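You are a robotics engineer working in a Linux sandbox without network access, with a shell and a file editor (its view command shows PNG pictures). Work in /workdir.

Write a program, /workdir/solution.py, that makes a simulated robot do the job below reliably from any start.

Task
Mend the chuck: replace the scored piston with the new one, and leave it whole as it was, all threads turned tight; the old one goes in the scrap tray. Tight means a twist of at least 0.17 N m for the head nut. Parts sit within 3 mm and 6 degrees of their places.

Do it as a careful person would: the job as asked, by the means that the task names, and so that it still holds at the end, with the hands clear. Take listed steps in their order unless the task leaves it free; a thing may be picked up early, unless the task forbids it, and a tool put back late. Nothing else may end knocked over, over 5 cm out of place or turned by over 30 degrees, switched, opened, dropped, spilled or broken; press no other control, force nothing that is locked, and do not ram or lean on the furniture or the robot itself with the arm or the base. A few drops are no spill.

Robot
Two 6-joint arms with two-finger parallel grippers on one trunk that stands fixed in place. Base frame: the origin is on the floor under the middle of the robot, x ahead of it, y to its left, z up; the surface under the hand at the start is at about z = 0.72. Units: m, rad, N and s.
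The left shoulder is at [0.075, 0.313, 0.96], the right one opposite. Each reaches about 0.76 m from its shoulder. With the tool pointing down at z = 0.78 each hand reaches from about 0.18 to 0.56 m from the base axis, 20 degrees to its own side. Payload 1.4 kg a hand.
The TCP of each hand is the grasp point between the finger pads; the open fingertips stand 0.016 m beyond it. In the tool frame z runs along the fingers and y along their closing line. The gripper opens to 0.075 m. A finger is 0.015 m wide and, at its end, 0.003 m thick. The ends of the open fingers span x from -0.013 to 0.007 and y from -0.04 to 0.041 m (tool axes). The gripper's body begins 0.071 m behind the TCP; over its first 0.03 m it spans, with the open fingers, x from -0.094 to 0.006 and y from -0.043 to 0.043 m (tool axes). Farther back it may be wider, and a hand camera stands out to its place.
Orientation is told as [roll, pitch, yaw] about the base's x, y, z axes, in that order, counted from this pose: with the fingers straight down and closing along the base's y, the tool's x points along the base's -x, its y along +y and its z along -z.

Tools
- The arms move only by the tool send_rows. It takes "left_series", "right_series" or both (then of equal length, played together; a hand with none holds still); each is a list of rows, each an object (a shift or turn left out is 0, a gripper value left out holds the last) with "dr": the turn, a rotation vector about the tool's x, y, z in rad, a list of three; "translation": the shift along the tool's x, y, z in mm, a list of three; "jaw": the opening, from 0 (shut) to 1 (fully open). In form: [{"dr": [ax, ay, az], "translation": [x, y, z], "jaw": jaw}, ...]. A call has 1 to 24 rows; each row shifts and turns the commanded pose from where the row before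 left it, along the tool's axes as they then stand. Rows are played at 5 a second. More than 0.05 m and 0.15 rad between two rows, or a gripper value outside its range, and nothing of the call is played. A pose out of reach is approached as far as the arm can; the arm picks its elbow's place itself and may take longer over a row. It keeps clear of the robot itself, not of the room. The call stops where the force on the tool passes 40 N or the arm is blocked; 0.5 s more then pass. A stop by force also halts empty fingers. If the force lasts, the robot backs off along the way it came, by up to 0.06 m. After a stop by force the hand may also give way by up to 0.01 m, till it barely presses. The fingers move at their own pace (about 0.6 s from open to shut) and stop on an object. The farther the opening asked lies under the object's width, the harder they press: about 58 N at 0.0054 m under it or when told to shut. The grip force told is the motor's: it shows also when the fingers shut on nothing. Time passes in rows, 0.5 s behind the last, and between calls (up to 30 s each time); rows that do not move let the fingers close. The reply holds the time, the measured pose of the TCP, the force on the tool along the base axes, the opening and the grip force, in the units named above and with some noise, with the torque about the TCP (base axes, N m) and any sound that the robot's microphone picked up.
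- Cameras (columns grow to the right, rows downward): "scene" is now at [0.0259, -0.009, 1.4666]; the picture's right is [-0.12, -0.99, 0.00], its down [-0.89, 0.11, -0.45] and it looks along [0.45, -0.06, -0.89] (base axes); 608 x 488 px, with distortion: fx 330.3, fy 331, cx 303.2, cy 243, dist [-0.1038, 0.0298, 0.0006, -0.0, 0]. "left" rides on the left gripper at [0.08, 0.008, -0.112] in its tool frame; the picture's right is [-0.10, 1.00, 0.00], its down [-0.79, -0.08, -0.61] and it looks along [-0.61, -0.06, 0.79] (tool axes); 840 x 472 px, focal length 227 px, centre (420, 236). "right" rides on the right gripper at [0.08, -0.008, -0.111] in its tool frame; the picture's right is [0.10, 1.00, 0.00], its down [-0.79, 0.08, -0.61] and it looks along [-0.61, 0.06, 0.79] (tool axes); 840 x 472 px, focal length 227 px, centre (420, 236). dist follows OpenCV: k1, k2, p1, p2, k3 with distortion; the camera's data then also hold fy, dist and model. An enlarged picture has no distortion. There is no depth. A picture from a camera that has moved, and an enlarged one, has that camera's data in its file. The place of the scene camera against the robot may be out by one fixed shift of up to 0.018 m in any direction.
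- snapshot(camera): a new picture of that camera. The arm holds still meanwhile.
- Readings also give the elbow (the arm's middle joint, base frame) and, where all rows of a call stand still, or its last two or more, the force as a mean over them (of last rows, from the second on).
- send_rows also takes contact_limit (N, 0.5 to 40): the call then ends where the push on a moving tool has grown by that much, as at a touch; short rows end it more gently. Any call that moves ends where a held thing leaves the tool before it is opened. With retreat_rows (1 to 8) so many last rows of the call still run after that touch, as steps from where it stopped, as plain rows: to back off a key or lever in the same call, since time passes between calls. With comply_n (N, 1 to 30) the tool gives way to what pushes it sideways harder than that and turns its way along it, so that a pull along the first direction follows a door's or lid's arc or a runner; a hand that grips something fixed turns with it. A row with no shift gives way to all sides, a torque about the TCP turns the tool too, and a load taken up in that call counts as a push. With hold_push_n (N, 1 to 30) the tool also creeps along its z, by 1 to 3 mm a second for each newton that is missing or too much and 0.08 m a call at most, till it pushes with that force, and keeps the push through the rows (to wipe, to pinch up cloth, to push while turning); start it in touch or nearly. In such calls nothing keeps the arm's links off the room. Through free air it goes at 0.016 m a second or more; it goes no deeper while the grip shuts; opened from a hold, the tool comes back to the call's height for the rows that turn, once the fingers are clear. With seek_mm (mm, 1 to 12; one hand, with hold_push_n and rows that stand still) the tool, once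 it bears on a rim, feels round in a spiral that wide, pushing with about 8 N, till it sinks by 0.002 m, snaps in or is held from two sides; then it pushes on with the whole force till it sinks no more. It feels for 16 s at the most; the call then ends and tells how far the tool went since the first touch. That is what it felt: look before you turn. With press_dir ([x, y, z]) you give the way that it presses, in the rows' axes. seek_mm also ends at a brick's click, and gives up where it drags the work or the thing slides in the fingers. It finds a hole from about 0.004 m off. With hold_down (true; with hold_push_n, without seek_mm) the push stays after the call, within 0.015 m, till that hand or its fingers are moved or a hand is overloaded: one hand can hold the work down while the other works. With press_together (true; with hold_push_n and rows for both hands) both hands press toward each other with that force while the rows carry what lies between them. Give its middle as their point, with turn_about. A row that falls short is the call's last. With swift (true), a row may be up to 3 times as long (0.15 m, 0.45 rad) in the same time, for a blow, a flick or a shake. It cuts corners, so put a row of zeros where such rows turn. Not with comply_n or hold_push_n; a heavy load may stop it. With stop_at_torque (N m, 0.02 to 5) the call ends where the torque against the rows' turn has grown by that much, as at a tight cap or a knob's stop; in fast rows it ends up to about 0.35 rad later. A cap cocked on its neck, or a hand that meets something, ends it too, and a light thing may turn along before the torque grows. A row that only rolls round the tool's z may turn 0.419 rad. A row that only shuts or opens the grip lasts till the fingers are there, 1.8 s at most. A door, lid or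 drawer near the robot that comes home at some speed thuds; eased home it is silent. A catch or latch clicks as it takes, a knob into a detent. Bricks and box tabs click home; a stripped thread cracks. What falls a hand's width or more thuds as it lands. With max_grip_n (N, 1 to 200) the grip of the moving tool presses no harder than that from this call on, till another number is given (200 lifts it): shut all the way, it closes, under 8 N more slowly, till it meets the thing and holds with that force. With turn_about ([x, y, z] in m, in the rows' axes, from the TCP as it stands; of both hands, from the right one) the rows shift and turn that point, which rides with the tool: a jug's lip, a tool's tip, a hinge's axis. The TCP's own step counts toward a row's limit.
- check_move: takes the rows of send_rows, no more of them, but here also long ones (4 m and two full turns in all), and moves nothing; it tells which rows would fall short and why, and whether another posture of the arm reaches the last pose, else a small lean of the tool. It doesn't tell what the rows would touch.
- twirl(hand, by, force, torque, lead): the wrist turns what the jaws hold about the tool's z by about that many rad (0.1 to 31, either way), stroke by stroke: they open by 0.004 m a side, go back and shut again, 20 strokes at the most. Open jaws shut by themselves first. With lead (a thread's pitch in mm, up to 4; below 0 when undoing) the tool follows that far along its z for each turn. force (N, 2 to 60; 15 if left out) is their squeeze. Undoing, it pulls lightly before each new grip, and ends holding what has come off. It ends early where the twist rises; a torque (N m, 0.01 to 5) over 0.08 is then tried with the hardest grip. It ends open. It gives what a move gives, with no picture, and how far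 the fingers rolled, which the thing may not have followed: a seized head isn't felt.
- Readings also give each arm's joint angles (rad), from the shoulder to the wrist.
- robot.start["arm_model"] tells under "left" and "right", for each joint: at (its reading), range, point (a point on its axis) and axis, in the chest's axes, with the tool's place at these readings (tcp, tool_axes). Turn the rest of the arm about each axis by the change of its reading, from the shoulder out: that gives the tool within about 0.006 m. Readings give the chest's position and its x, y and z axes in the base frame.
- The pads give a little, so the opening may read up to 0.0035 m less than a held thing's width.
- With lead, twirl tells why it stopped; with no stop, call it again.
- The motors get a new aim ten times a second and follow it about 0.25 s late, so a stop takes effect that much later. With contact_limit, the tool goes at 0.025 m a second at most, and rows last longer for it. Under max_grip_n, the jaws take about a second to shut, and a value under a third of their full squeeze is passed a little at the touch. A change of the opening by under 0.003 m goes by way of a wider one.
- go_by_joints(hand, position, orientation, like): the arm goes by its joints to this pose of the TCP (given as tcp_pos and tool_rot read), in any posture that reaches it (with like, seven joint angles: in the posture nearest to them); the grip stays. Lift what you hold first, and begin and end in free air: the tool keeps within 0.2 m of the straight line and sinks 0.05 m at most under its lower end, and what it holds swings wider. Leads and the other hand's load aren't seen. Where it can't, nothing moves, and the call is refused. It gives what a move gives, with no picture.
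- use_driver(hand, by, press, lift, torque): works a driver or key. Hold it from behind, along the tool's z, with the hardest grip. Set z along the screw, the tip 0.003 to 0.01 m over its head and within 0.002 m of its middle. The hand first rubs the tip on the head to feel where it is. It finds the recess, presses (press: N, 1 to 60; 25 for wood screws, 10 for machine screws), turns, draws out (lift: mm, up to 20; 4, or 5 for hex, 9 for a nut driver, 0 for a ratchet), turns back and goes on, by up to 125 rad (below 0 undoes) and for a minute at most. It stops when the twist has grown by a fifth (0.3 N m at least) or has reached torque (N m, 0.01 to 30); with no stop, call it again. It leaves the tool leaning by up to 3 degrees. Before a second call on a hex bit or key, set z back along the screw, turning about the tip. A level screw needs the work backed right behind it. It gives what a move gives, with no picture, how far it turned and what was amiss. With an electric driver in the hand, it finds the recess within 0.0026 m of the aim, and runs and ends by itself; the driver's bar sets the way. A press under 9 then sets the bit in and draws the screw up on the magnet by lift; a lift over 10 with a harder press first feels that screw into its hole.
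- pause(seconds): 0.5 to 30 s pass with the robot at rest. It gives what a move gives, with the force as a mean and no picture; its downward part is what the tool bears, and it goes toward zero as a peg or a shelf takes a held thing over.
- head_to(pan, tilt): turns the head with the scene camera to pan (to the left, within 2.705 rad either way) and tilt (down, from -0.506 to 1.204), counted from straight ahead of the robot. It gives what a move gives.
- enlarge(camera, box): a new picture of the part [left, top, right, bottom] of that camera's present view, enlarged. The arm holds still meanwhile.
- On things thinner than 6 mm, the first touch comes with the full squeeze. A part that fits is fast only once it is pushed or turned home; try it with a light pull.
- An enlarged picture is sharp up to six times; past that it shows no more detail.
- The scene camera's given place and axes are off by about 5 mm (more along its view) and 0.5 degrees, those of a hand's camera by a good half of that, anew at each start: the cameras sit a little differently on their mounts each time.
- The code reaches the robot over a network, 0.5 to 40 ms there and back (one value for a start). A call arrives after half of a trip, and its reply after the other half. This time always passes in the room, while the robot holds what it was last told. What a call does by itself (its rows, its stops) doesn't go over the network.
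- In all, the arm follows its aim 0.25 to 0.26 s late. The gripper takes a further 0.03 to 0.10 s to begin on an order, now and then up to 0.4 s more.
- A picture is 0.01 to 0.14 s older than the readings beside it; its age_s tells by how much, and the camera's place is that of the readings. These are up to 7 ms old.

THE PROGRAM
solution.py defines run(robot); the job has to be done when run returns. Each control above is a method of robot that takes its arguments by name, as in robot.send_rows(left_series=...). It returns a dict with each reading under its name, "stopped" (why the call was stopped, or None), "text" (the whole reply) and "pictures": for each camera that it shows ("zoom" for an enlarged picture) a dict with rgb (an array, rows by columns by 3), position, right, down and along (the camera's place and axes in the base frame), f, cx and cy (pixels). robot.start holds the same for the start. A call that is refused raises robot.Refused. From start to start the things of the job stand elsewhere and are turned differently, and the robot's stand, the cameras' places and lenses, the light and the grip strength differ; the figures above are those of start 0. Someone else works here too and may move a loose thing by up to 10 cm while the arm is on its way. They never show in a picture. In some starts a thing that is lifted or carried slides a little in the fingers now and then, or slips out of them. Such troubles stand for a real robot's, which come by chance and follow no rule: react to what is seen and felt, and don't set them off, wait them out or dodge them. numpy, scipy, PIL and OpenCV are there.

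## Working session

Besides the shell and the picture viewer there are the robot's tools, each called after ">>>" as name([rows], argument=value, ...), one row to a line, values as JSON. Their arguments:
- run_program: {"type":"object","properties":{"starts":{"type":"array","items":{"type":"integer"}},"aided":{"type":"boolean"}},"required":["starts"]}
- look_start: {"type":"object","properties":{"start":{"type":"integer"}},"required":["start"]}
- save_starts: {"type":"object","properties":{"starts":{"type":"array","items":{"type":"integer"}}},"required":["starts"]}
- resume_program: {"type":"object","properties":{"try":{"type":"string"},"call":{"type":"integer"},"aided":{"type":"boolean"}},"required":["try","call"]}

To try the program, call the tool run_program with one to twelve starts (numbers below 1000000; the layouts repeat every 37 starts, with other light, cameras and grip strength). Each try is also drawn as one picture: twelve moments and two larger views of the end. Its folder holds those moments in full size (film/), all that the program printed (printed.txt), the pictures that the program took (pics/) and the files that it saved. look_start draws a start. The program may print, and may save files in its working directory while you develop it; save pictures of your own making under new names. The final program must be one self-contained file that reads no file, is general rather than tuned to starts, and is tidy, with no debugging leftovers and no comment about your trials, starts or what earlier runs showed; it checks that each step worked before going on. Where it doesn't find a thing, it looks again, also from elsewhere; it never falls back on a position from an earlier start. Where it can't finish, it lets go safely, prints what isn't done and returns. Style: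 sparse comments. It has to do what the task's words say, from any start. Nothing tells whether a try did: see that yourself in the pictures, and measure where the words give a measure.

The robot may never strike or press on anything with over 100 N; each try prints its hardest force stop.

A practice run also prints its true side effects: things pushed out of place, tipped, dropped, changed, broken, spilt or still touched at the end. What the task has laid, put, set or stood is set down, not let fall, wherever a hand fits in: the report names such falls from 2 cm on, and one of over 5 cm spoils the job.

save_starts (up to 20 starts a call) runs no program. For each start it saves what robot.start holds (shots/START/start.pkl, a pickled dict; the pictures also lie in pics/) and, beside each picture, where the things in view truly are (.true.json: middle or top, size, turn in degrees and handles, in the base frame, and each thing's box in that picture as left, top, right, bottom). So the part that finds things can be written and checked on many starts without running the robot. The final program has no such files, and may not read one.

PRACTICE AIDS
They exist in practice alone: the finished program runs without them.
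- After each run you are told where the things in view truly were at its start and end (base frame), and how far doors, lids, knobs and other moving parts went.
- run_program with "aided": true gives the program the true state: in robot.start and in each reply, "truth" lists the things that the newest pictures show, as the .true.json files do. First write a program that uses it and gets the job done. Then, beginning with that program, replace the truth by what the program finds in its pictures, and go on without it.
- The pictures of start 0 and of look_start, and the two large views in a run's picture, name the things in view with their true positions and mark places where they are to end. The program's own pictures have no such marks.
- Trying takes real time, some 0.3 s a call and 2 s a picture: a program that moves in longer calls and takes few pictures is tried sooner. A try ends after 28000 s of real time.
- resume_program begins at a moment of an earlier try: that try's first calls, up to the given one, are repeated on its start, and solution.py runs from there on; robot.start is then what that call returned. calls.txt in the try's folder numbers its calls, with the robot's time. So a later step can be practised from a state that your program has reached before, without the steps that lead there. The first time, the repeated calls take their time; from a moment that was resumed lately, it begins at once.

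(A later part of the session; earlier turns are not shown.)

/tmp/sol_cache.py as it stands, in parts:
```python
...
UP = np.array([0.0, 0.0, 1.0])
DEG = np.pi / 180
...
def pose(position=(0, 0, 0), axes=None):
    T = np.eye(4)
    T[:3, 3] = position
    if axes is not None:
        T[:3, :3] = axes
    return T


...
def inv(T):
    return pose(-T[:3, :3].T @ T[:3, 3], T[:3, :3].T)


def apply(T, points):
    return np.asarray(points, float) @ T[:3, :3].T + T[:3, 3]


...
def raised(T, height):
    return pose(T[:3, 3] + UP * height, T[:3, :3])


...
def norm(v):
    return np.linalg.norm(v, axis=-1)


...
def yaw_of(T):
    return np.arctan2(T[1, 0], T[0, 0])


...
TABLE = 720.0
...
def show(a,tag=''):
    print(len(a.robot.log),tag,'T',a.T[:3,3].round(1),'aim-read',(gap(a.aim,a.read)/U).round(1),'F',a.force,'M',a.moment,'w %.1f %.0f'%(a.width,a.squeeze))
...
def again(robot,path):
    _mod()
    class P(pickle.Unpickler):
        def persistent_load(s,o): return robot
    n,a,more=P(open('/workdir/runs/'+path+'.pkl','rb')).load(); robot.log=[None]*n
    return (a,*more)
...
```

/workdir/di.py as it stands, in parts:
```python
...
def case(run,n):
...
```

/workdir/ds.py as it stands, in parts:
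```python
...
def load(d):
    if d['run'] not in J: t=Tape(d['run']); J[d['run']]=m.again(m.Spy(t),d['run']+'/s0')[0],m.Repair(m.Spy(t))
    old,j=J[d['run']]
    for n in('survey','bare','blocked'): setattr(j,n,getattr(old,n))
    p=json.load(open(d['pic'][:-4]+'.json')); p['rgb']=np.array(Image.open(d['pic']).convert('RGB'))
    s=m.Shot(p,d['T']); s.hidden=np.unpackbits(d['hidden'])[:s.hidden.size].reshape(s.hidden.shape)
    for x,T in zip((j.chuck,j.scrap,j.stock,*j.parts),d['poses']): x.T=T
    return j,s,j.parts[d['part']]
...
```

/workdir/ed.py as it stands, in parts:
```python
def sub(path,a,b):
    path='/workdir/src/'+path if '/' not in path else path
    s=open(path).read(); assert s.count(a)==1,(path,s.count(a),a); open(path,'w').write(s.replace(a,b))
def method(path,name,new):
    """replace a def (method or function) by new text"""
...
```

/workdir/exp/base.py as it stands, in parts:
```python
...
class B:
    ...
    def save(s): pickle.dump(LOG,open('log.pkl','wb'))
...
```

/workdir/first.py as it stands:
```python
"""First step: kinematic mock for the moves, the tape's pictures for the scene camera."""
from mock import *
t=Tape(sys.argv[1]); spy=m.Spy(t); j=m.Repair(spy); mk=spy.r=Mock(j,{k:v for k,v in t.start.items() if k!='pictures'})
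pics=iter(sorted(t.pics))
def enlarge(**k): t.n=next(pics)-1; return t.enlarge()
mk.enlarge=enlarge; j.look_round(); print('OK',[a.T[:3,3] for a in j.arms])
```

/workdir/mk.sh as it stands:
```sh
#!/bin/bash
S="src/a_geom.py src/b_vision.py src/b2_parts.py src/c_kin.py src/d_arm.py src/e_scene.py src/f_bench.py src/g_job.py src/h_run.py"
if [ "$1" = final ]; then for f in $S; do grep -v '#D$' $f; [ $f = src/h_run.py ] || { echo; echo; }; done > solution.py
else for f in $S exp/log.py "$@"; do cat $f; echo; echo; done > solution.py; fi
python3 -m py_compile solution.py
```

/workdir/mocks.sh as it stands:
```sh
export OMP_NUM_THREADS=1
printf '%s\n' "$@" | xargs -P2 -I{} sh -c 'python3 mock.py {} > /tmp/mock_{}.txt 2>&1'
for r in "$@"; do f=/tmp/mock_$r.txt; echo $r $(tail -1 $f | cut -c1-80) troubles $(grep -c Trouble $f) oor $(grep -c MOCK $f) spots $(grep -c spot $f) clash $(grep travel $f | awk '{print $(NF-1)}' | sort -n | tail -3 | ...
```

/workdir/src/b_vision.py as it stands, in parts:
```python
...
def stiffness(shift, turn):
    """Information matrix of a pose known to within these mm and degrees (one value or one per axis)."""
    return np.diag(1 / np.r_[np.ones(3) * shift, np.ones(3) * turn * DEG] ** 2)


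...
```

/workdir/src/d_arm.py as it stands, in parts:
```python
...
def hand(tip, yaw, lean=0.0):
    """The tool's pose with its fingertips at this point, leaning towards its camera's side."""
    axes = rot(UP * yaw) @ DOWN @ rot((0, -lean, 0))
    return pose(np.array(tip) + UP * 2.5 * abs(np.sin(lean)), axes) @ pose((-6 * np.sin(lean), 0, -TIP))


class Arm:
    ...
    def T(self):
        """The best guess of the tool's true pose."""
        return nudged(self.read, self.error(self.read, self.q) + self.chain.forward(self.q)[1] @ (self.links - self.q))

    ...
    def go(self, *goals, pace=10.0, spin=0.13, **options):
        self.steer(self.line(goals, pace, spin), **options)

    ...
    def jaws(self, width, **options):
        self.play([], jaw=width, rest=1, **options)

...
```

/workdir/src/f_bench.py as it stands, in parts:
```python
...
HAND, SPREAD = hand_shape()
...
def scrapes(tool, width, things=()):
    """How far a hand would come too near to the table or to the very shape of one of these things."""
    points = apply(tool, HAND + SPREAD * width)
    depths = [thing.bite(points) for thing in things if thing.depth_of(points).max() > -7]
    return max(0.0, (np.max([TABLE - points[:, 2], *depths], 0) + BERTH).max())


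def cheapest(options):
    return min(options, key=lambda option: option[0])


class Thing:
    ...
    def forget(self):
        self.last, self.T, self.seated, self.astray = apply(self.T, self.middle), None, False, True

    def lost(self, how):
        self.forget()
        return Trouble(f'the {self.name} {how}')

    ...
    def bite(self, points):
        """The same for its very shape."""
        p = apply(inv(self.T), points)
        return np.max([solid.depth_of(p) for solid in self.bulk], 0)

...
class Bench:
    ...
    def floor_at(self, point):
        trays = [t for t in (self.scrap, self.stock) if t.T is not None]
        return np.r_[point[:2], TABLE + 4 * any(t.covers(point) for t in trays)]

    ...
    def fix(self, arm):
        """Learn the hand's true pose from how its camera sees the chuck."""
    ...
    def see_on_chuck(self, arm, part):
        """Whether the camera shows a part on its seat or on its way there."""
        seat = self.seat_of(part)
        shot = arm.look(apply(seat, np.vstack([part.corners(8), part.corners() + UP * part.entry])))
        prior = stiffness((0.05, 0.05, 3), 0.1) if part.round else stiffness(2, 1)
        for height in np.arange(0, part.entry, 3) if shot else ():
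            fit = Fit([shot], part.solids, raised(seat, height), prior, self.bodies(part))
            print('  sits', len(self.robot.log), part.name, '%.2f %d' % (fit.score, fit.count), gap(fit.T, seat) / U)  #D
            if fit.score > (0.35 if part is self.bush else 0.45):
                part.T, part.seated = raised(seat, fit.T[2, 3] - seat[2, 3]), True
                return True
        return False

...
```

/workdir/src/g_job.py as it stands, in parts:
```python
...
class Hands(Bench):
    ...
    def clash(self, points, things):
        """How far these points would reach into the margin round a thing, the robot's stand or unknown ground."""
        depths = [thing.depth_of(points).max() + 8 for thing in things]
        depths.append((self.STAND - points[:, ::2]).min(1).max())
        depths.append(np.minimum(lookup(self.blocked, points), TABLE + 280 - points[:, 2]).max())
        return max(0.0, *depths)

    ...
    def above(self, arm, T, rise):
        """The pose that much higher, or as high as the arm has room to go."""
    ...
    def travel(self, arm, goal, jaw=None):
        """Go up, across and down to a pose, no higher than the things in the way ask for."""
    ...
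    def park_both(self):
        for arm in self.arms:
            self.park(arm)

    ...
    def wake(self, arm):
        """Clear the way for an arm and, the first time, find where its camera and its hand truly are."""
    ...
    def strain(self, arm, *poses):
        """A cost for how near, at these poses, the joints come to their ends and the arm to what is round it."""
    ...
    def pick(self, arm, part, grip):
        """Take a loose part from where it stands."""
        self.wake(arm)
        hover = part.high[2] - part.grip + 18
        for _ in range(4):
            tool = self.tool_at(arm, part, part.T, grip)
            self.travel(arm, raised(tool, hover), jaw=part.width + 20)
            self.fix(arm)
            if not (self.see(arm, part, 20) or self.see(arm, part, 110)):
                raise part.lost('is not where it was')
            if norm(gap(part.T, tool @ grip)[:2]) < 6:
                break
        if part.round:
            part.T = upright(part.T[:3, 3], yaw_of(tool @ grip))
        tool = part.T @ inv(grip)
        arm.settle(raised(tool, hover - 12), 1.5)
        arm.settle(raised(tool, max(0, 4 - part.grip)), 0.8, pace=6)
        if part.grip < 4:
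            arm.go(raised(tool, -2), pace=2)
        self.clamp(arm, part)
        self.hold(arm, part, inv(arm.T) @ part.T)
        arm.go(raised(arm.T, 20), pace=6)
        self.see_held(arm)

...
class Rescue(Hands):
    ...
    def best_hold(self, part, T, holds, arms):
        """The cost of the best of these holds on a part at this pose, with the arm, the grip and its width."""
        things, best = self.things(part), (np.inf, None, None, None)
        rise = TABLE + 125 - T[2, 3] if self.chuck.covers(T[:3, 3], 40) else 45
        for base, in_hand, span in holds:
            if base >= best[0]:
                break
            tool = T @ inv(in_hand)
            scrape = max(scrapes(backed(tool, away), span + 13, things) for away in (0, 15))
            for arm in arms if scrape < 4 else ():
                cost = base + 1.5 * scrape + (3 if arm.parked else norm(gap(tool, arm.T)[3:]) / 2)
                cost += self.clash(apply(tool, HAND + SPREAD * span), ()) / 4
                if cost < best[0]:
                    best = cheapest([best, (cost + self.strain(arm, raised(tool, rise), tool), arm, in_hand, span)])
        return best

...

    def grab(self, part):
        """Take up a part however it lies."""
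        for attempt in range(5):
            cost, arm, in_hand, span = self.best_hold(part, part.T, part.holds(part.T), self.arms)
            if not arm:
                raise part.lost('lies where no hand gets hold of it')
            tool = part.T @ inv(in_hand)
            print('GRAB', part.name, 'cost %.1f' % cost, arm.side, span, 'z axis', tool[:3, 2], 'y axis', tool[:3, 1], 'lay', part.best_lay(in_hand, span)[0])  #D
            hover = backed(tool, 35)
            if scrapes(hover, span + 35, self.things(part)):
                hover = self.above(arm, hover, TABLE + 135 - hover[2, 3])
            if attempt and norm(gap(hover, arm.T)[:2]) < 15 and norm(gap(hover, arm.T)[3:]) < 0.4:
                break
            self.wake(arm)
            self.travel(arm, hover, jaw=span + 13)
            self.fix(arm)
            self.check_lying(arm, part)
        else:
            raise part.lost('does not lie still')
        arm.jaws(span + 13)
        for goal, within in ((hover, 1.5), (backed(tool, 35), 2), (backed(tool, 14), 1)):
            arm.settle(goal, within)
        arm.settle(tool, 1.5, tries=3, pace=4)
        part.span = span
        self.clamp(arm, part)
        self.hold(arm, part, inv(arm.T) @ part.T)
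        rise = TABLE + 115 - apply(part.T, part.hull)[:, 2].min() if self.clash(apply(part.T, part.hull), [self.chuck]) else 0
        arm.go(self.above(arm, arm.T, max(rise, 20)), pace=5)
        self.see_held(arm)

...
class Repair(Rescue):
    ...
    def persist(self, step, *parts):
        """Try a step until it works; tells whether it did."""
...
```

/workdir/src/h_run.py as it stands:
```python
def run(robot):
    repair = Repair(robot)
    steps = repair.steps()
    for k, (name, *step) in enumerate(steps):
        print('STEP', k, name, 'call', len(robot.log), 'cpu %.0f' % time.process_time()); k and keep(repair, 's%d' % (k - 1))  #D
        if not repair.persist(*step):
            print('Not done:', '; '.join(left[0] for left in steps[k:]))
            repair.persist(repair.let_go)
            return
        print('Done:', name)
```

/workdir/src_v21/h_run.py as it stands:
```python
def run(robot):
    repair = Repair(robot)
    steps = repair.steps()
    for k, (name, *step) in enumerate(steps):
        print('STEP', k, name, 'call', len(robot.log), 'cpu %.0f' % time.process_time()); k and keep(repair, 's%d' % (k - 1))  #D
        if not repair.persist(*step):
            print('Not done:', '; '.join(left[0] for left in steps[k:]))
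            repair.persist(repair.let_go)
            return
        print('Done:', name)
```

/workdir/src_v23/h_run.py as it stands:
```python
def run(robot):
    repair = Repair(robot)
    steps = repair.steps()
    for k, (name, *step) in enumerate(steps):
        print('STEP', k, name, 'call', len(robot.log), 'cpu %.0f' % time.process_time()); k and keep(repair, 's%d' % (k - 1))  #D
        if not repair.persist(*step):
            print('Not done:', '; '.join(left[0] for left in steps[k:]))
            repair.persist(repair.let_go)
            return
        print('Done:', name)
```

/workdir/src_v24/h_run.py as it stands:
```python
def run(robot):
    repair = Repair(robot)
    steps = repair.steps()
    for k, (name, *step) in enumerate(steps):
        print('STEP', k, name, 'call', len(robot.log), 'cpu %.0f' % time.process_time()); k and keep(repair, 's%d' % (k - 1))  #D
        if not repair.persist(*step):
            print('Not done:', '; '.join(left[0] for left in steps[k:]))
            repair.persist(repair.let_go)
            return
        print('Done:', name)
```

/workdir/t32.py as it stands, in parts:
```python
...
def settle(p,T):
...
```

View /tmp/m.png

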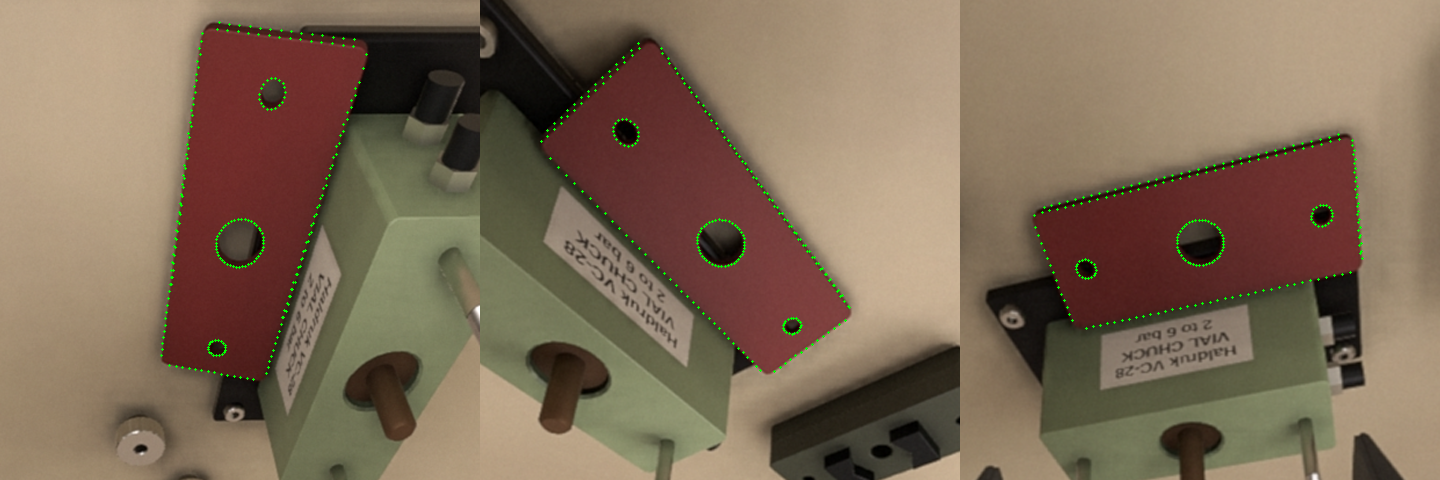

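```bash
cd /workdir && cp -r src src_v27 && cat ed.py && cat > /tmp/e.py <<'E'
exec(open('ed.py').read())
sub('src/f_bench.py',"prior = stiffness((0.05, 0.05, 3), 0.1) if part.round else stiffness(2, 1)","prior = stiffness((1, 1, 3), 0.1) if part.round else stiffness(2, 1)")
sub('src/f_bench.py',"if fit.score > (0.35 if part is self.bush else 0.45):","if fit.score > 0.45:")
sub('src/g_job.py',"""        tool = part.T @ inv(grip)
        arm.settle(raised(tool, hover - 12), 1.5)
""","""        tool = part.T @ inv(grip)
        if scrapes(raised(tool, 4), part.width + 30, self.things(part)):
            arm.jaws(part.width + 8)
        arm.settle(raised(tool, hover - 12), 1.5)
""")
sub('src/g_job.py',"""                raise part.lost('lies where no hand gets hold of it')
""","""                return self.drag_clear(part)
""")
sub('src/g_job.py',"for arm in arms if scrape < 4 else ():","for arm in arms if scrape < (4 if part.round else 2) else ():")
sub('src/g_job.py',"""    def grab(self, part):
        \"\"\"Take up a part however it lies.\"\"\"
""","""    def drag_clear(self, part):
        \"\"\"Put the shut fingertips on the middle of a part and draw it away from what is next to it.\"\"\"
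        things, middle = self.things(part), apply(part.T, part.middle)
        column = middle + np.outer(range(60), UP)
        tip = column[part.bite(column) > 0][-1] - UP * 4
        away = middle - np.vstack([apply(thing.T, solid.points) for thing in things for solid in thing.solids])
        way = (norm(away) ** -4 @ away - 4e-7 * middle) * (1, 1, 0)
        propped = np.clip((middle - self.floor_at(middle))[2] - min(part.high - part.low) / 2, 0, 8)
        drag, best = pose(40 * way / norm(way) - UP * propped), (np.inf, None, None)
        for lean, yaw, arm in product(part.LEANS, range(0, 360, 15), self.arms):
            tool = hand(tip, yaw * DEG, lean * DEG)
            scrape = max(scrapes(raised(T, 5), 0, things) for T in (tool, drag @ tool, raised(tool, 35)))
            cost = abs(lean) / 25 + scrape + 3 * arm.parked + self.clash(apply(tool, HAND), ()) / 4
            if scrape < 4 and cost < best[0]:
                best = cheapest([best, (cost + self.strain(arm, raised(tool, 45), tool, drag @ tool), arm, tool)])
        _, arm, tool = best
        if not arm:
            raise part.lost('lies where no hand gets at it')
        print('DRAG', part.name, best[0], arm.side, drag[:3, 3], 'z axis', tool[:3, 2], 'y axis', tool[:3, 1])  #D
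        self.wake(arm)
        self.travel(arm, self.above(arm, tool, TABLE + 135 - tool[2, 3]))
        self.fix(arm)
        arm.jaws(0)
        arm.settle(raised(tool, 14), 1)
        arm.go(tool, drag @ tool, pace=3)
        show(arm, 'dragged')  #D
        arm.go(raised(arm.T, 30))
        part.forget()

    def grab(self, part):
        \"\"\"Take up a part however it lies or, if no grip gets at it there, drag it clear.\"\"\"
""")
E
python3 /tmp/e.py && ./mk.sh exp/e10.py && cat exp/e10.py exp/e12.py; cat t32.py | head -40; ls exp
```

```text
def sub(path,a,b):
    path='/workdir/src/'+path if '/' not in path else path
    s=open(path).read(); assert s.count(a)==1,(path,s.count(a),a); open(path,'w').write(s.replace(a,b))
def method(path,name,new):
    """replace a def (method or function) by new text"""
    import re
    path='/workdir/src/'+path if '/' not in path else path
    L=open(path).read().split('\n'); k=[i for i,l in enumerate(L) if re.match(r'\s*def '+name+r'\(',l)]; assert len(k)==1,(name,k); k=k[0]
    ind=len(L[k])-len(L[k].lstrip()); e=k+1
    while e<len(L) and (not L[e].strip() or len(L[e])-len(L[e].lstrip())>ind): e+=1
    while not L[e-1].strip(): e-=1
    new=new.strip('\n').split('\n') if new.strip() else []
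    if not new: e+=1
    open(path,'w').write('\n'.join(L[:k]+new+L[e:]))
def exp(robot): whole(robot)
RNG=np.random.default_rng(START+7); SEEN=set(); RATE=0.35
def mishap(j,arm,path):
    p=arm.part
    if not p or p.astray or START in (88,96,101): return
    key=(j.parts.index(p), j.new.seated)
    if key in SEEN: return
    SEEN.add(key)
    if RNG.random()>RATE: return
    k=int(RNG.uniform(.25,.8)*len(path)); side=arm.side+'_series'; spy=j.robot; count=[0]; raw=Spy.__getattr__(spy,'send_rows')
    def send(**kw):
        for r in kw[side]:
            count[0]+=1
            if count[0]==k-2: r['jaw']=(p.span+5)/75
        return raw(**kw)
    spy.send_rows=send; arm.part=None
    try: arm.steer(path[:k+1])
    finally: del spy.send_rows
    print('INJECT',len(spy.log),p.name,arm.T[:3,3],k,len(path)); arm.play([],rest=3); arm.part=p
    arm.jaws(0)
def exp(robot): whole(robot)
from t30 import *
run=sys.argv[1]; rng=np.random.default_rng(int(sys.argv[2]) if len(sys.argv)>2 else 0)
with contextlib.redirect_stdout(io.StringIO()):
    j=setup(run); j.wake(j.arm)
def settle(p,T):
    best=None
    for r in p.rests():
        # nearest rest up to yaw
        u=T[2,:3]; v=r[2,:3]
        d=abs(np.arccos(np.clip(u[2],-1,1))-np.arccos(np.clip(v[2],-1,1))) if p.round else np.arccos(np.clip(u@v,-1,1))
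        if p.round and abs(tilt_of(r)/DEG-52)<1: d+=.3
        if best is None or d<best[0]-1e-6: best=d,v
    v=best[1]
    if p.round:
        u=T[2,:3]; h=u[:2]/max(norm(u[:2]),1e-9); v=np.r_[h*np.sqrt(max(0,1-v[2]**2)),v[2]]
    w=T[:3,:3]@v; ax=np.cross(w,UP); R=(rot(ax/norm(ax)*np.arccos(np.clip(w[2],-1,1))) if norm(ax)>1e-6 else np.eye(3))@T[:3,:3]
    mid=apply(T,p.middle); return pose((*(mid-R@p.middle)[:2],TABLE-(p.hull@R[2]).min()),R)
real={}
f0=m.Thing.forget
def forget(s): real[s]=settle(s,s.T); f0(s)
m.Thing.forget=forget
def search(p): p.T=real[p]
j.search=search; j.check_lying=lambda *a:None
old_sd=j.set_down
for p,lays in ((j.nuts[0],[(0,180),(0,90),(0,52)]),(j.bush,[(0,180),(0,90),(0,52)]),(j.new,[(0,90),(0,100)]),(j.head,[(0,0),(90,0),(-90,0),(180,0)]),(j.gasket,[(0,0),(180,0)])):
  for lay in lays:
    if p is j.head: 
        for n in j.nuts: n.seated=False; n.T=None
    while True:
        at=j.chuck.T[:3,3]+np.r_[rng.uniform(-130,130,2),0]; T=upright(at,rng.uniform(0,6.3))@p.lying(*lay)
        if lookup(inset(j.bare),at)>30 and all(o.depth_of(apply(T,p.hull)).max()<-1 and p.T is not None or False for o in j.things(p)) and not j.chuck.covers(at,15): break
    keepT=p.T; p.seated=False; p.T=T; p.forget(); real[p]=T
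    out=io.StringIO(); c=time.process_time(); t=j.robot.r.t
    with contextlib.redirect_stdout(out):
        try: ok=j.locate(p) is None
        except m.Trouble as e: ok=e
        except Exception: ok=traceback.format_exc()
    print('==',p.name,lay,apply(inv(j.chuck.T),at),ok,'cpu %.0f t %.0f'%(time.process_time()-c,j.robot.r.t-t))
    print(''.join('     '+l+'\n' for l in out.getvalue().split('\n') if l.startswith(('GRAB','LAY','FOUND','Trouble','MOCK'))),end='')
    for a in j.arms: a.part=None; a.jaws(75)
base.py
e1.py
e10.py
e11.py
e12.py
e13.py
e14.py
e2.py
e3.py
e4.py
e5.py
e6.py
e7.py
e8.py
e9.py
log.py
```

```bash
cd /workdir && cat exp/e14.py; cat > exp/e15.py <<'E'
def exp(robot):
    j,part,places,S,tr=again(robot,'027_start34/i288')
    part.T=pickle.load(open('/tmp/T34.pkl','rb')) if os.path.exists('/tmp/T34.pkl') else np.load('/workdir/T34.npy')
    print('locate',j.persist(j.locate,part)); truth(robot,'')
    for p in (j.head,j.bush,j.nuts[0],j.gasket):
        print('TEST',p.name,apply(p.T,p.middle))
        j.persist(j.drag_clear,p); print('locate',j.persist(j.locate,p)); truth(robot,'')
    j.park_both()
E
python3 -c "
import pickle,numpy as np; np.save('/workdir/T34.npy',pickle.load(open('/tmp/T34.pkl','rb')))"
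cat > t74.py <<'E'
from di import *
j,part,places,shots,truth=case('027_start34',288)
part.T=np.load('T34.npy')
class Stop(Exception): pass
def w(a): raise Stop()
j.wake=w
for p in (part,j.head,j.bush,j.nuts[0]):
    c=time.process_time()
    try: j.grab(p) if p is part else j.drag_clear(p)
    except Stop: print(time.process_time()-c, apply(inv(j.chuck.T),p.T[:3,3]), yaw_of(j.chuck.T)/DEG)
E
python3 t74.py; sed -n 286,290p runs/027_start34/calls.txt | cut -c1-150
```

```text
def exp(robot):
    def P(r): return pose(np.array(r['left_tcp_pos'])*1000,Rotation.from_euler('xyz',r['left_tool_rot']).as_matrix()@DOWN)
    r=robot.start; aim=[P(r)]
    def mv(tag,d):
        goal=pose(d)@aim[0]; rows=[]
        for T in between(aim[0],goal,15,.1):
            s=inv(aim[0])@T; rows.append({'translation':s[:3,3].tolist()}); aim[0]=T
        r=robot.send_rows(left_series=rows+[{'translation':[0,0,0]}]*2); print(tag,gap(P(r),aim[0])/U,r['left_force']); return r
    print(r['text'][-300:])
    mv('zero',(0,0,0)); mv('1mm',(-1,0,0)); mv('10mm',(-10,0,0)); mv('30',(-30,0,0)); r=mv('100',(-100,0,0))
    r2=robot.go_by_joints(hand='left',position=r['left_tcp_pos'],orientation=r['left_tool_rot'],like=r['left_joint angles']); aim[0]=P(r)
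    print('gbj',r2['t']-r['t'],gap(P(r2),aim[0])/U)
    mv('zero',(0,0,0)); mv('10mm',(-10,0,0)); mv('100',(-100,0,50)); mv('100',(0,-200,0)); mv('100',(100,200,-50))
DRAG gasket 0.48 left [-40.    1.   -6.8] z axis [ 0.1  0.2 -1. ] y axis [ 0.9 -0.5  0. ]
1.635987493 [-17.4 -45.6   6.9] -90.00975648841103
DRAG jaw head 0.0 left [-19.3  35.   -0. ] z axis [ 0.  0. -1.] y axis [0. 1. 0.]
0.5214912190000001 [-141.3  -45.8    0. ] -90.00975648841103
DRAG guide bush 0.0 left [-19.3 -35.   -0. ] z axis [ 0.  0. -1.] y axis [0. 1. 0.]
0.46594427299999985 [195.2 -63.2  -0.2] -90.00975648841103
DRAG head nut 0.0 left [  9.9 -38.8  -0. ] z axis [ 0.  0. -1.] y axis [0. 1. 0.]
0.5581560150000002 [130.1 -45.8   0. ] -90.00975648841103
286 496.1 s send_rows
287 496.1 s enlarge
288 496.4 s enlarge
289 510.3 s send_rows
290 513.5 s send_rows
```

```bash
cd /workdir && sed -i "s#part.T=pickle.*#part.T=np.load('/workdir/T34.npy')#" exp/e15.py && ./mk.sh exp/e15.py
```

```text
(no output)
```

>>> resume_program(try="027_start34", call=288, aided=true)

```text
start 34: the program ran to its end; ended at 525 s after 12 calls; force stops 0; side effects: none; picture: runs/028_start34/film.png
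truly, at the start (base frame, m): new piston middle [0.583, -0.039, 0.742], turned 66.0 degrees; head gasket middle [0.485, 0.228, 0.788], turned -90.0 degrees; jaw head middle [0.485, 0.228, 0.808], turned -90.0 degrees; head nut middle [0.485, 0.273, 0.826], turned -90.0 degrees; head nut middle [0.485, 0.183, 0.826], turned -90.0 degrees; scrap tray top [0.565, -0.222, 0.724], turned -90.0 degrees; blue piston tray middle [0.415, -0.222, 0.725], turned -90.0 degrees; scrap tray middle [0.565, -0.222, 0.732], turned -90.0 degrees
truly, at the end (base frame, m): new piston middle [0.583, -0.039, 0.742], turned 66.0 degrees; head gasket middle [0.41, 0.246, 0.722], turned -92.0 degrees; guide bush middle [0.422, 0.034, 0.727], turned -117.0 degrees; jaw head middle [0.439, 0.369, 0.737], turned 0.0 degrees; head nut middle [0.44, 0.099, 0.729], turned -110.0 degrees; head nut middle [0.408, 0.146, 0.729], turned -173.0 degrees; scored piston middle [0.485, 0.228, 0.788], turned -91.0 degrees; scrap tray top [0.565, -0.222, 0.724], turned -90.0 degrees; blue piston tray middle [0.415, -0.222, 0.725], turned -90.0 degrees
truly, parts that move: spray bottle trigger turns from 0 (shut) to 20 (open) degrees: -0 at the start, -0 to -0 on the way, -0 at the end
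CRASH KeyError('scene')
```

```bash
cd /workdir && cut -c1-200 runs/028_start34/out.txt | head -20; sed -i "s#^    j,part,places#    robot.start=pickle.load(open('/workdir/runs/027_start34/start.pkl','rb'))\n    j,part,places#" exp/e15.py && ./mk.sh exp/e15.py
```

```text
DRAG gasket 0.48 left [-39.99   1.03  -6.76] z axis [ 0.1   0.18 -0.98] y axis [ 0.87 -0.5   0.  ]
  travel left [431. 250. 855.] level 780.0 clash 0 20
  fix 290 0.75 315 [ 0.44 -2.05 -0.35  0.25  0.03 -0.05]
293 dragged T [398.  251.  741.1] aim-read [-4.2 -2.4 -1.4 -0.6  0.9  0.5] F [ 2.1 -0.6 -0.5] M [ 0.1  -0.09 -0.01] w 0.0 45
  travel left [458. 237. 881.] level 840.0 clash 0 24
  fix 297 0.71 632 [-0.05 -0.1   0.32  0.02  0.13 -0.02]
  sits 298 gasket 0.20 206 [-0.73 -0.13  1.71 -0.05 -0.05 -0.09]
  sits 298 gasket 0.19 208 [-1.08 -0.01  2.52 -0.27  0.05 -0.15]
  sits 298 gasket 0.19 209 [-1.84  0.22  4.83 -0.22 -0.55 -0.07]
  sits 298 gasket 0.20 209 [-2.58  0.55  6.67 -0.13 -0.57 -0.06]
  sits 298 gasket 0.11 210 [-2.31 -1.13 10.5  -0.31 -0.25 -0.14]
  sits 298 gasket 0.05 207 [ 1.03  0.21 15.49 -0.28 -0.03  0.32]
  sits 298 gasket 0.04 202 [ 0.99 -1.27 17.31  0.59  0.35 -0.83]
  sits 298 gasket 0.03 189 [ 1.33 -0.83 21.48  0.16  0.12  0.13]
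  sits 298 gasket 0.04 188 [ 1.   -0.5  22.86  0.48  0.1  -0.75]
  sits 298 gasket 0.06 198 [ 0.24  0.22 27.12  0.11 -0.01  0.13]
  sits 298 gasket 0.04 187 [ 0.8  -0.06 29.13  0.24 -0.08 -0.03]
  sits 298 gasket 0.05 191 [ 0.14 -0.95 32.65  0.15  0.4  -0.34]
  sits 298 gasket 0.05 205 [ 1.01 -0.89 36.55  0.21  0.05  0.28]
CRASH Traceback (most recent call last):
```

>>> resume_program(try="027_start34", call=288, aided=true)

```text
start 34: the program ran to its end; ended at 890 s after 171 calls; force stops 0; side effects: none; picture: runs/029_start34/film.png
truly, at the start (base frame, m): new piston middle [0.583, -0.039, 0.742], turned 66.0 degrees; head gasket middle [0.485, 0.228, 0.788], turned -90.0 degrees; jaw head middle [0.485, 0.228, 0.808], turned -90.0 degrees; head nut middle [0.485, 0.273, 0.826], turned -90.0 degrees; head nut middle [0.485, 0.183, 0.826], turned -90.0 degrees; scrap tray top [0.565, -0.222, 0.724], turned -90.0 degrees; blue piston tray middle [0.415, -0.222, 0.725], turned -90.0 degrees; scrap tray middle [0.565, -0.222, 0.732], turned -90.0 degrees
truly, at the end (base frame, m): new piston middle [0.583, -0.039, 0.742], turned 66.0 degrees; head gasket middle [0.369, 0.257, 0.722], turned 60.0 degrees; guide bush middle [0.412, 0.016, 0.727], turned -117.0 degrees; jaw head middle [0.438, 0.371, 0.737], turned 0.0 degrees; head nut middle [0.443, 0.08, 0.729], turned -52.0 degrees; head nut middle [0.408, 0.146, 0.729], turned -173.0 degrees; scored piston middle [0.485, 0.228, 0.788], turned -91.0 degrees; scrap tray top [0.565, -0.222, 0.724], turned -90.0 degrees; blue piston tray middle [0.415, -0.222, 0.725], turned -90.0 degrees
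DONE [] 0 troubles
```

```bash
cd /workdir && grep "DRAG\|dragged\|FOUND\|GRAB\|LAY\|TEST\|locate\|Trouble" runs/029_start34/out.txt | cut -c1-170
```

```text
DRAG gasket 0.48 left [-39.99   1.03  -6.76] z axis [ 0.1   0.18 -0.98] y axis [ 0.87 -0.5   0.  ]
293 dragged T [397.3 250.4 741.1] aim-read [-3.4 -1.7 -1.7 -0.3  1.2  0.8] F [ 6.8 -0.1 -2.4] M [ 0.08  0.01 -0.11] w 0.0 45
FOUND 311 gasket [402.06 251.25 722.54] 0.003379956265791294
GRAB gasket cost 7.6 left 48 z axis [-0.03 -0.73 -0.68] y axis [ 1.   -0.04  0.  ] lay 0
GRAB gasket cost 6.4 left 48 z axis [-0.03 -0.73 -0.68] y axis [ 1.   -0.04  0.  ] lay 0
LAY gasket 0 cpu 17
FOUND 345 gasket [368.94 263.35 722.49] 0.004245625772693429
locate True
TEST jaw head [432.43 375.32 737.  ]
DRAG jaw head 0.0 left [-15.79  36.75  -0.  ] z axis [ 0.  0. -1.] y axis [0. 1. 0.]
351 dragged T [420.4 410.2 761.2] aim-read [-1.4  2.9 -1.5  0.6 -0.   0.4] F [ 0.3 -0.3  0.1] M [-0.07  0.01  0.  ] w 0.0 44
FOUND 365 jaw head [431.36 377.73 736.62] 0.008517803156783046
locate True
TEST guide bush [414.96  38.8  727.32]
DRAG guide bush 0.0 left [-19.15 -35.12  -0.  ] z axis [ 0.  0. -1.] y axis [0. 1. 0.]
371 dragged T [396.1   2.  749.8] aim-read [ 0.1 -0.5 -5.6  0.5  0.8  0.6] F [ 1.2 -0.8  0.5] M [ 0.03  0.02 -0.01] w 0.0 42
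FOUND 385 guide bush [404.76  20.71 727.09] 0.0010136274576656044
locate True
TEST head nut [432.4  103.88 728.92]
DRAG head nut 0.0 left [  5.89 -39.56  -0.  ] z axis [ 0.  0. -1.] y axis [0. 1. 0.]
390 dragged T [438.8  63.5 749.7] aim-read [ 0.4 -1.  -2.8  0.5  0.3  0.7] F [-3.5  1.8  1. ] M [-0.07 -0.04 -0.01] w 0.0 44
FOUND 404 head nut [434.6   93.58 730.04] 53.9987189927611
GRAB head nut cost 0.6 left 25.0 z axis [-0.    0.21 -0.98] y axis [1. 0. 0.] lay 0
GRAB head nut cost 0.0 left 25.0 z axis [-0.    0.21 -0.98] y axis [ 1.  0. -0.] lay 0
LAY head nut 0 cpu 87
FOUND 434 head nut [435.78  85.12 728.39] 0.0006101208889564032
locate True
TEST gasket [368.93 263.35 722.47]
DRAG gasket 0.0 left [-40.    -0.58  -0.  ] z axis [ 0.  0. -1.] y axis [-0.71  0.71  0.  ]
443 dragged T [350.1 263.5 742.2] aim-read [-20.5  -3.6  -5.9   0.    3.9   0.3] F [ 5.  -0.5  0.8] M [0.06 0.06 0.06] w 0.0 44
FOUND 457 gasket [361.92 262.62 722.51] 0.0022860882678273917
locate True
```

```bash
cd /workdir && cat > /tmp/e.py <<'E'
exec(open('ed.py').read())
method('src/g_job.py','drag_clear','''
    def way_out(self, part):
        """The level direction that leads away from what is next to a part, or else towards the robot."""
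        middle = apply(part.T, part.middle)
        away = middle - np.vstack([apply(thing.T, solid.points) for thing in self.things(part) for solid in thing.solids])
        way = (norm(away) ** -4 @ away - 4e-7 * middle) * (1, 1, 0)
        return way / norm(way)

    def drag_clear(self, part):
        """Put the shut fingertips on the middle of a part and draw it into the open; their slanted side would ride up, so it trails."""
        things, middle, way = self.things(part), apply(part.T, part.middle), self.way_out(part)
        column = middle + np.outer(range(60), UP)
        tip = column[part.bite(column) > 0][-1] - UP * 3.5
        propped = np.clip((middle - self.floor_at(middle))[2] - min(part.high - part.low) / 2, 0, 8)
        drag, best = pose(45 * way - UP * propped), (np.inf, None, None)
        for lean, yaw, arm in product(part.LEANS, range(0, 360, 15), self.arms):
            tool = hand(tip, yaw * DEG, lean * DEG)
            scrape = max(scrapes(raised(T, 5), 0, things) for T in (tool, drag @ tool, raised(tool, 35)))
            cost = abs(lean) / 25 + scrape + 3 * arm.parked + self.clash(apply(tool, HAND), ()) / 4 - 8 * min(0, *way @ tool[:3, 0:3:2])
            if scrape < 4 and cost < best[0]:
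                best = cheapest([best, (cost + self.strain(arm, raised(tool, 45), tool, drag @ tool), arm, tool)])
        _, arm, tool = best
        if not arm:
            raise part.lost('lies where no hand gets at it')
        print('DRAG', part.name, best[0], arm.side, drag[:3, 3], 'z axis', tool[:3, 2], 'x axis', tool[:3, 0])  #D
        self.wake(arm)
        self.travel(arm, self.above(arm, tool, TABLE + 135 - tool[2, 3]))
        self.fix(arm)
        arm.jaws(0)
        arm.settle(raised(tool, 14), 1)
        arm.go(tool, drag @ tool, pace=3)
        show(arm, 'dragged')  #D
        arm.go(raised(arm.T, 30))
        part.forget()
''')
E
python3 /tmp/e.py && ./mk.sh exp/e10.py && python3 t74.py && python3 first.py 024_start0 | tail -3 && bash mocks.sh 024_start0 017_start11 020_start23 | tail -8
```

```text
DRAG gasket 2.1418301690787427 left [-45.    1.2  -6.8] z axis [ 0.1  0.4 -0.9] x axis [-0.2 -0.9 -0.4]
1.639216549 [-17.4 -45.6   6.9] -90.00975648841103
DRAG jaw head 0.0 left [-21.7  39.4  -0. ] z axis [ 0.  0. -1.] x axis [-1.  0.  0.]
0.6058245229999999 [-141.3  -45.8    0. ] -90.00975648841103
DRAG guide bush 0.0 left [-21.7 -39.4  -0. ] z axis [ 0.  0. -1.] x axis [-1.  0.  0.]
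0.5369747119999997 [195.2 -63.2  -0.2] -90.00975648841103
DRAG head nut 0.0 left [ 11.1 -43.6  -0. ] z axis [ 0.  0. -1.] x axis [-1.  -0.3  0. ]
0.6280842469999999 [130.1 -45.8   0. ] -90.00975648841103
  spot gasket [ -15.4  -110.49    0.  ] 3.9
  spot jaw head [-143.76  -47.21    0.  ] 3.3
OK [array([ 263.06,  321.21, 1136.41]), array([ 263.06, -320.78, 1136.41])]
024_start0 DONE 024_start0 607.6000000000003 troubles 0 oor 0 spots 7 clash 0 1 9 bring 2/5 2/6 0/5 1/6 0/5 0/5
017_start11 DONE 017_start11 752.4000000000188 troubles 0 oor 0 spots 7 clash 2 3 185 bring 1/5 3/6 1/5 2/6 0/5 0/5
020_start23 DONE 020_start23 877.7000000000362 troubles 0 oor 0 spots 8 clash 3 4 5 bring 3/5 3/7 1/6 2/7 0/5 0/5
```

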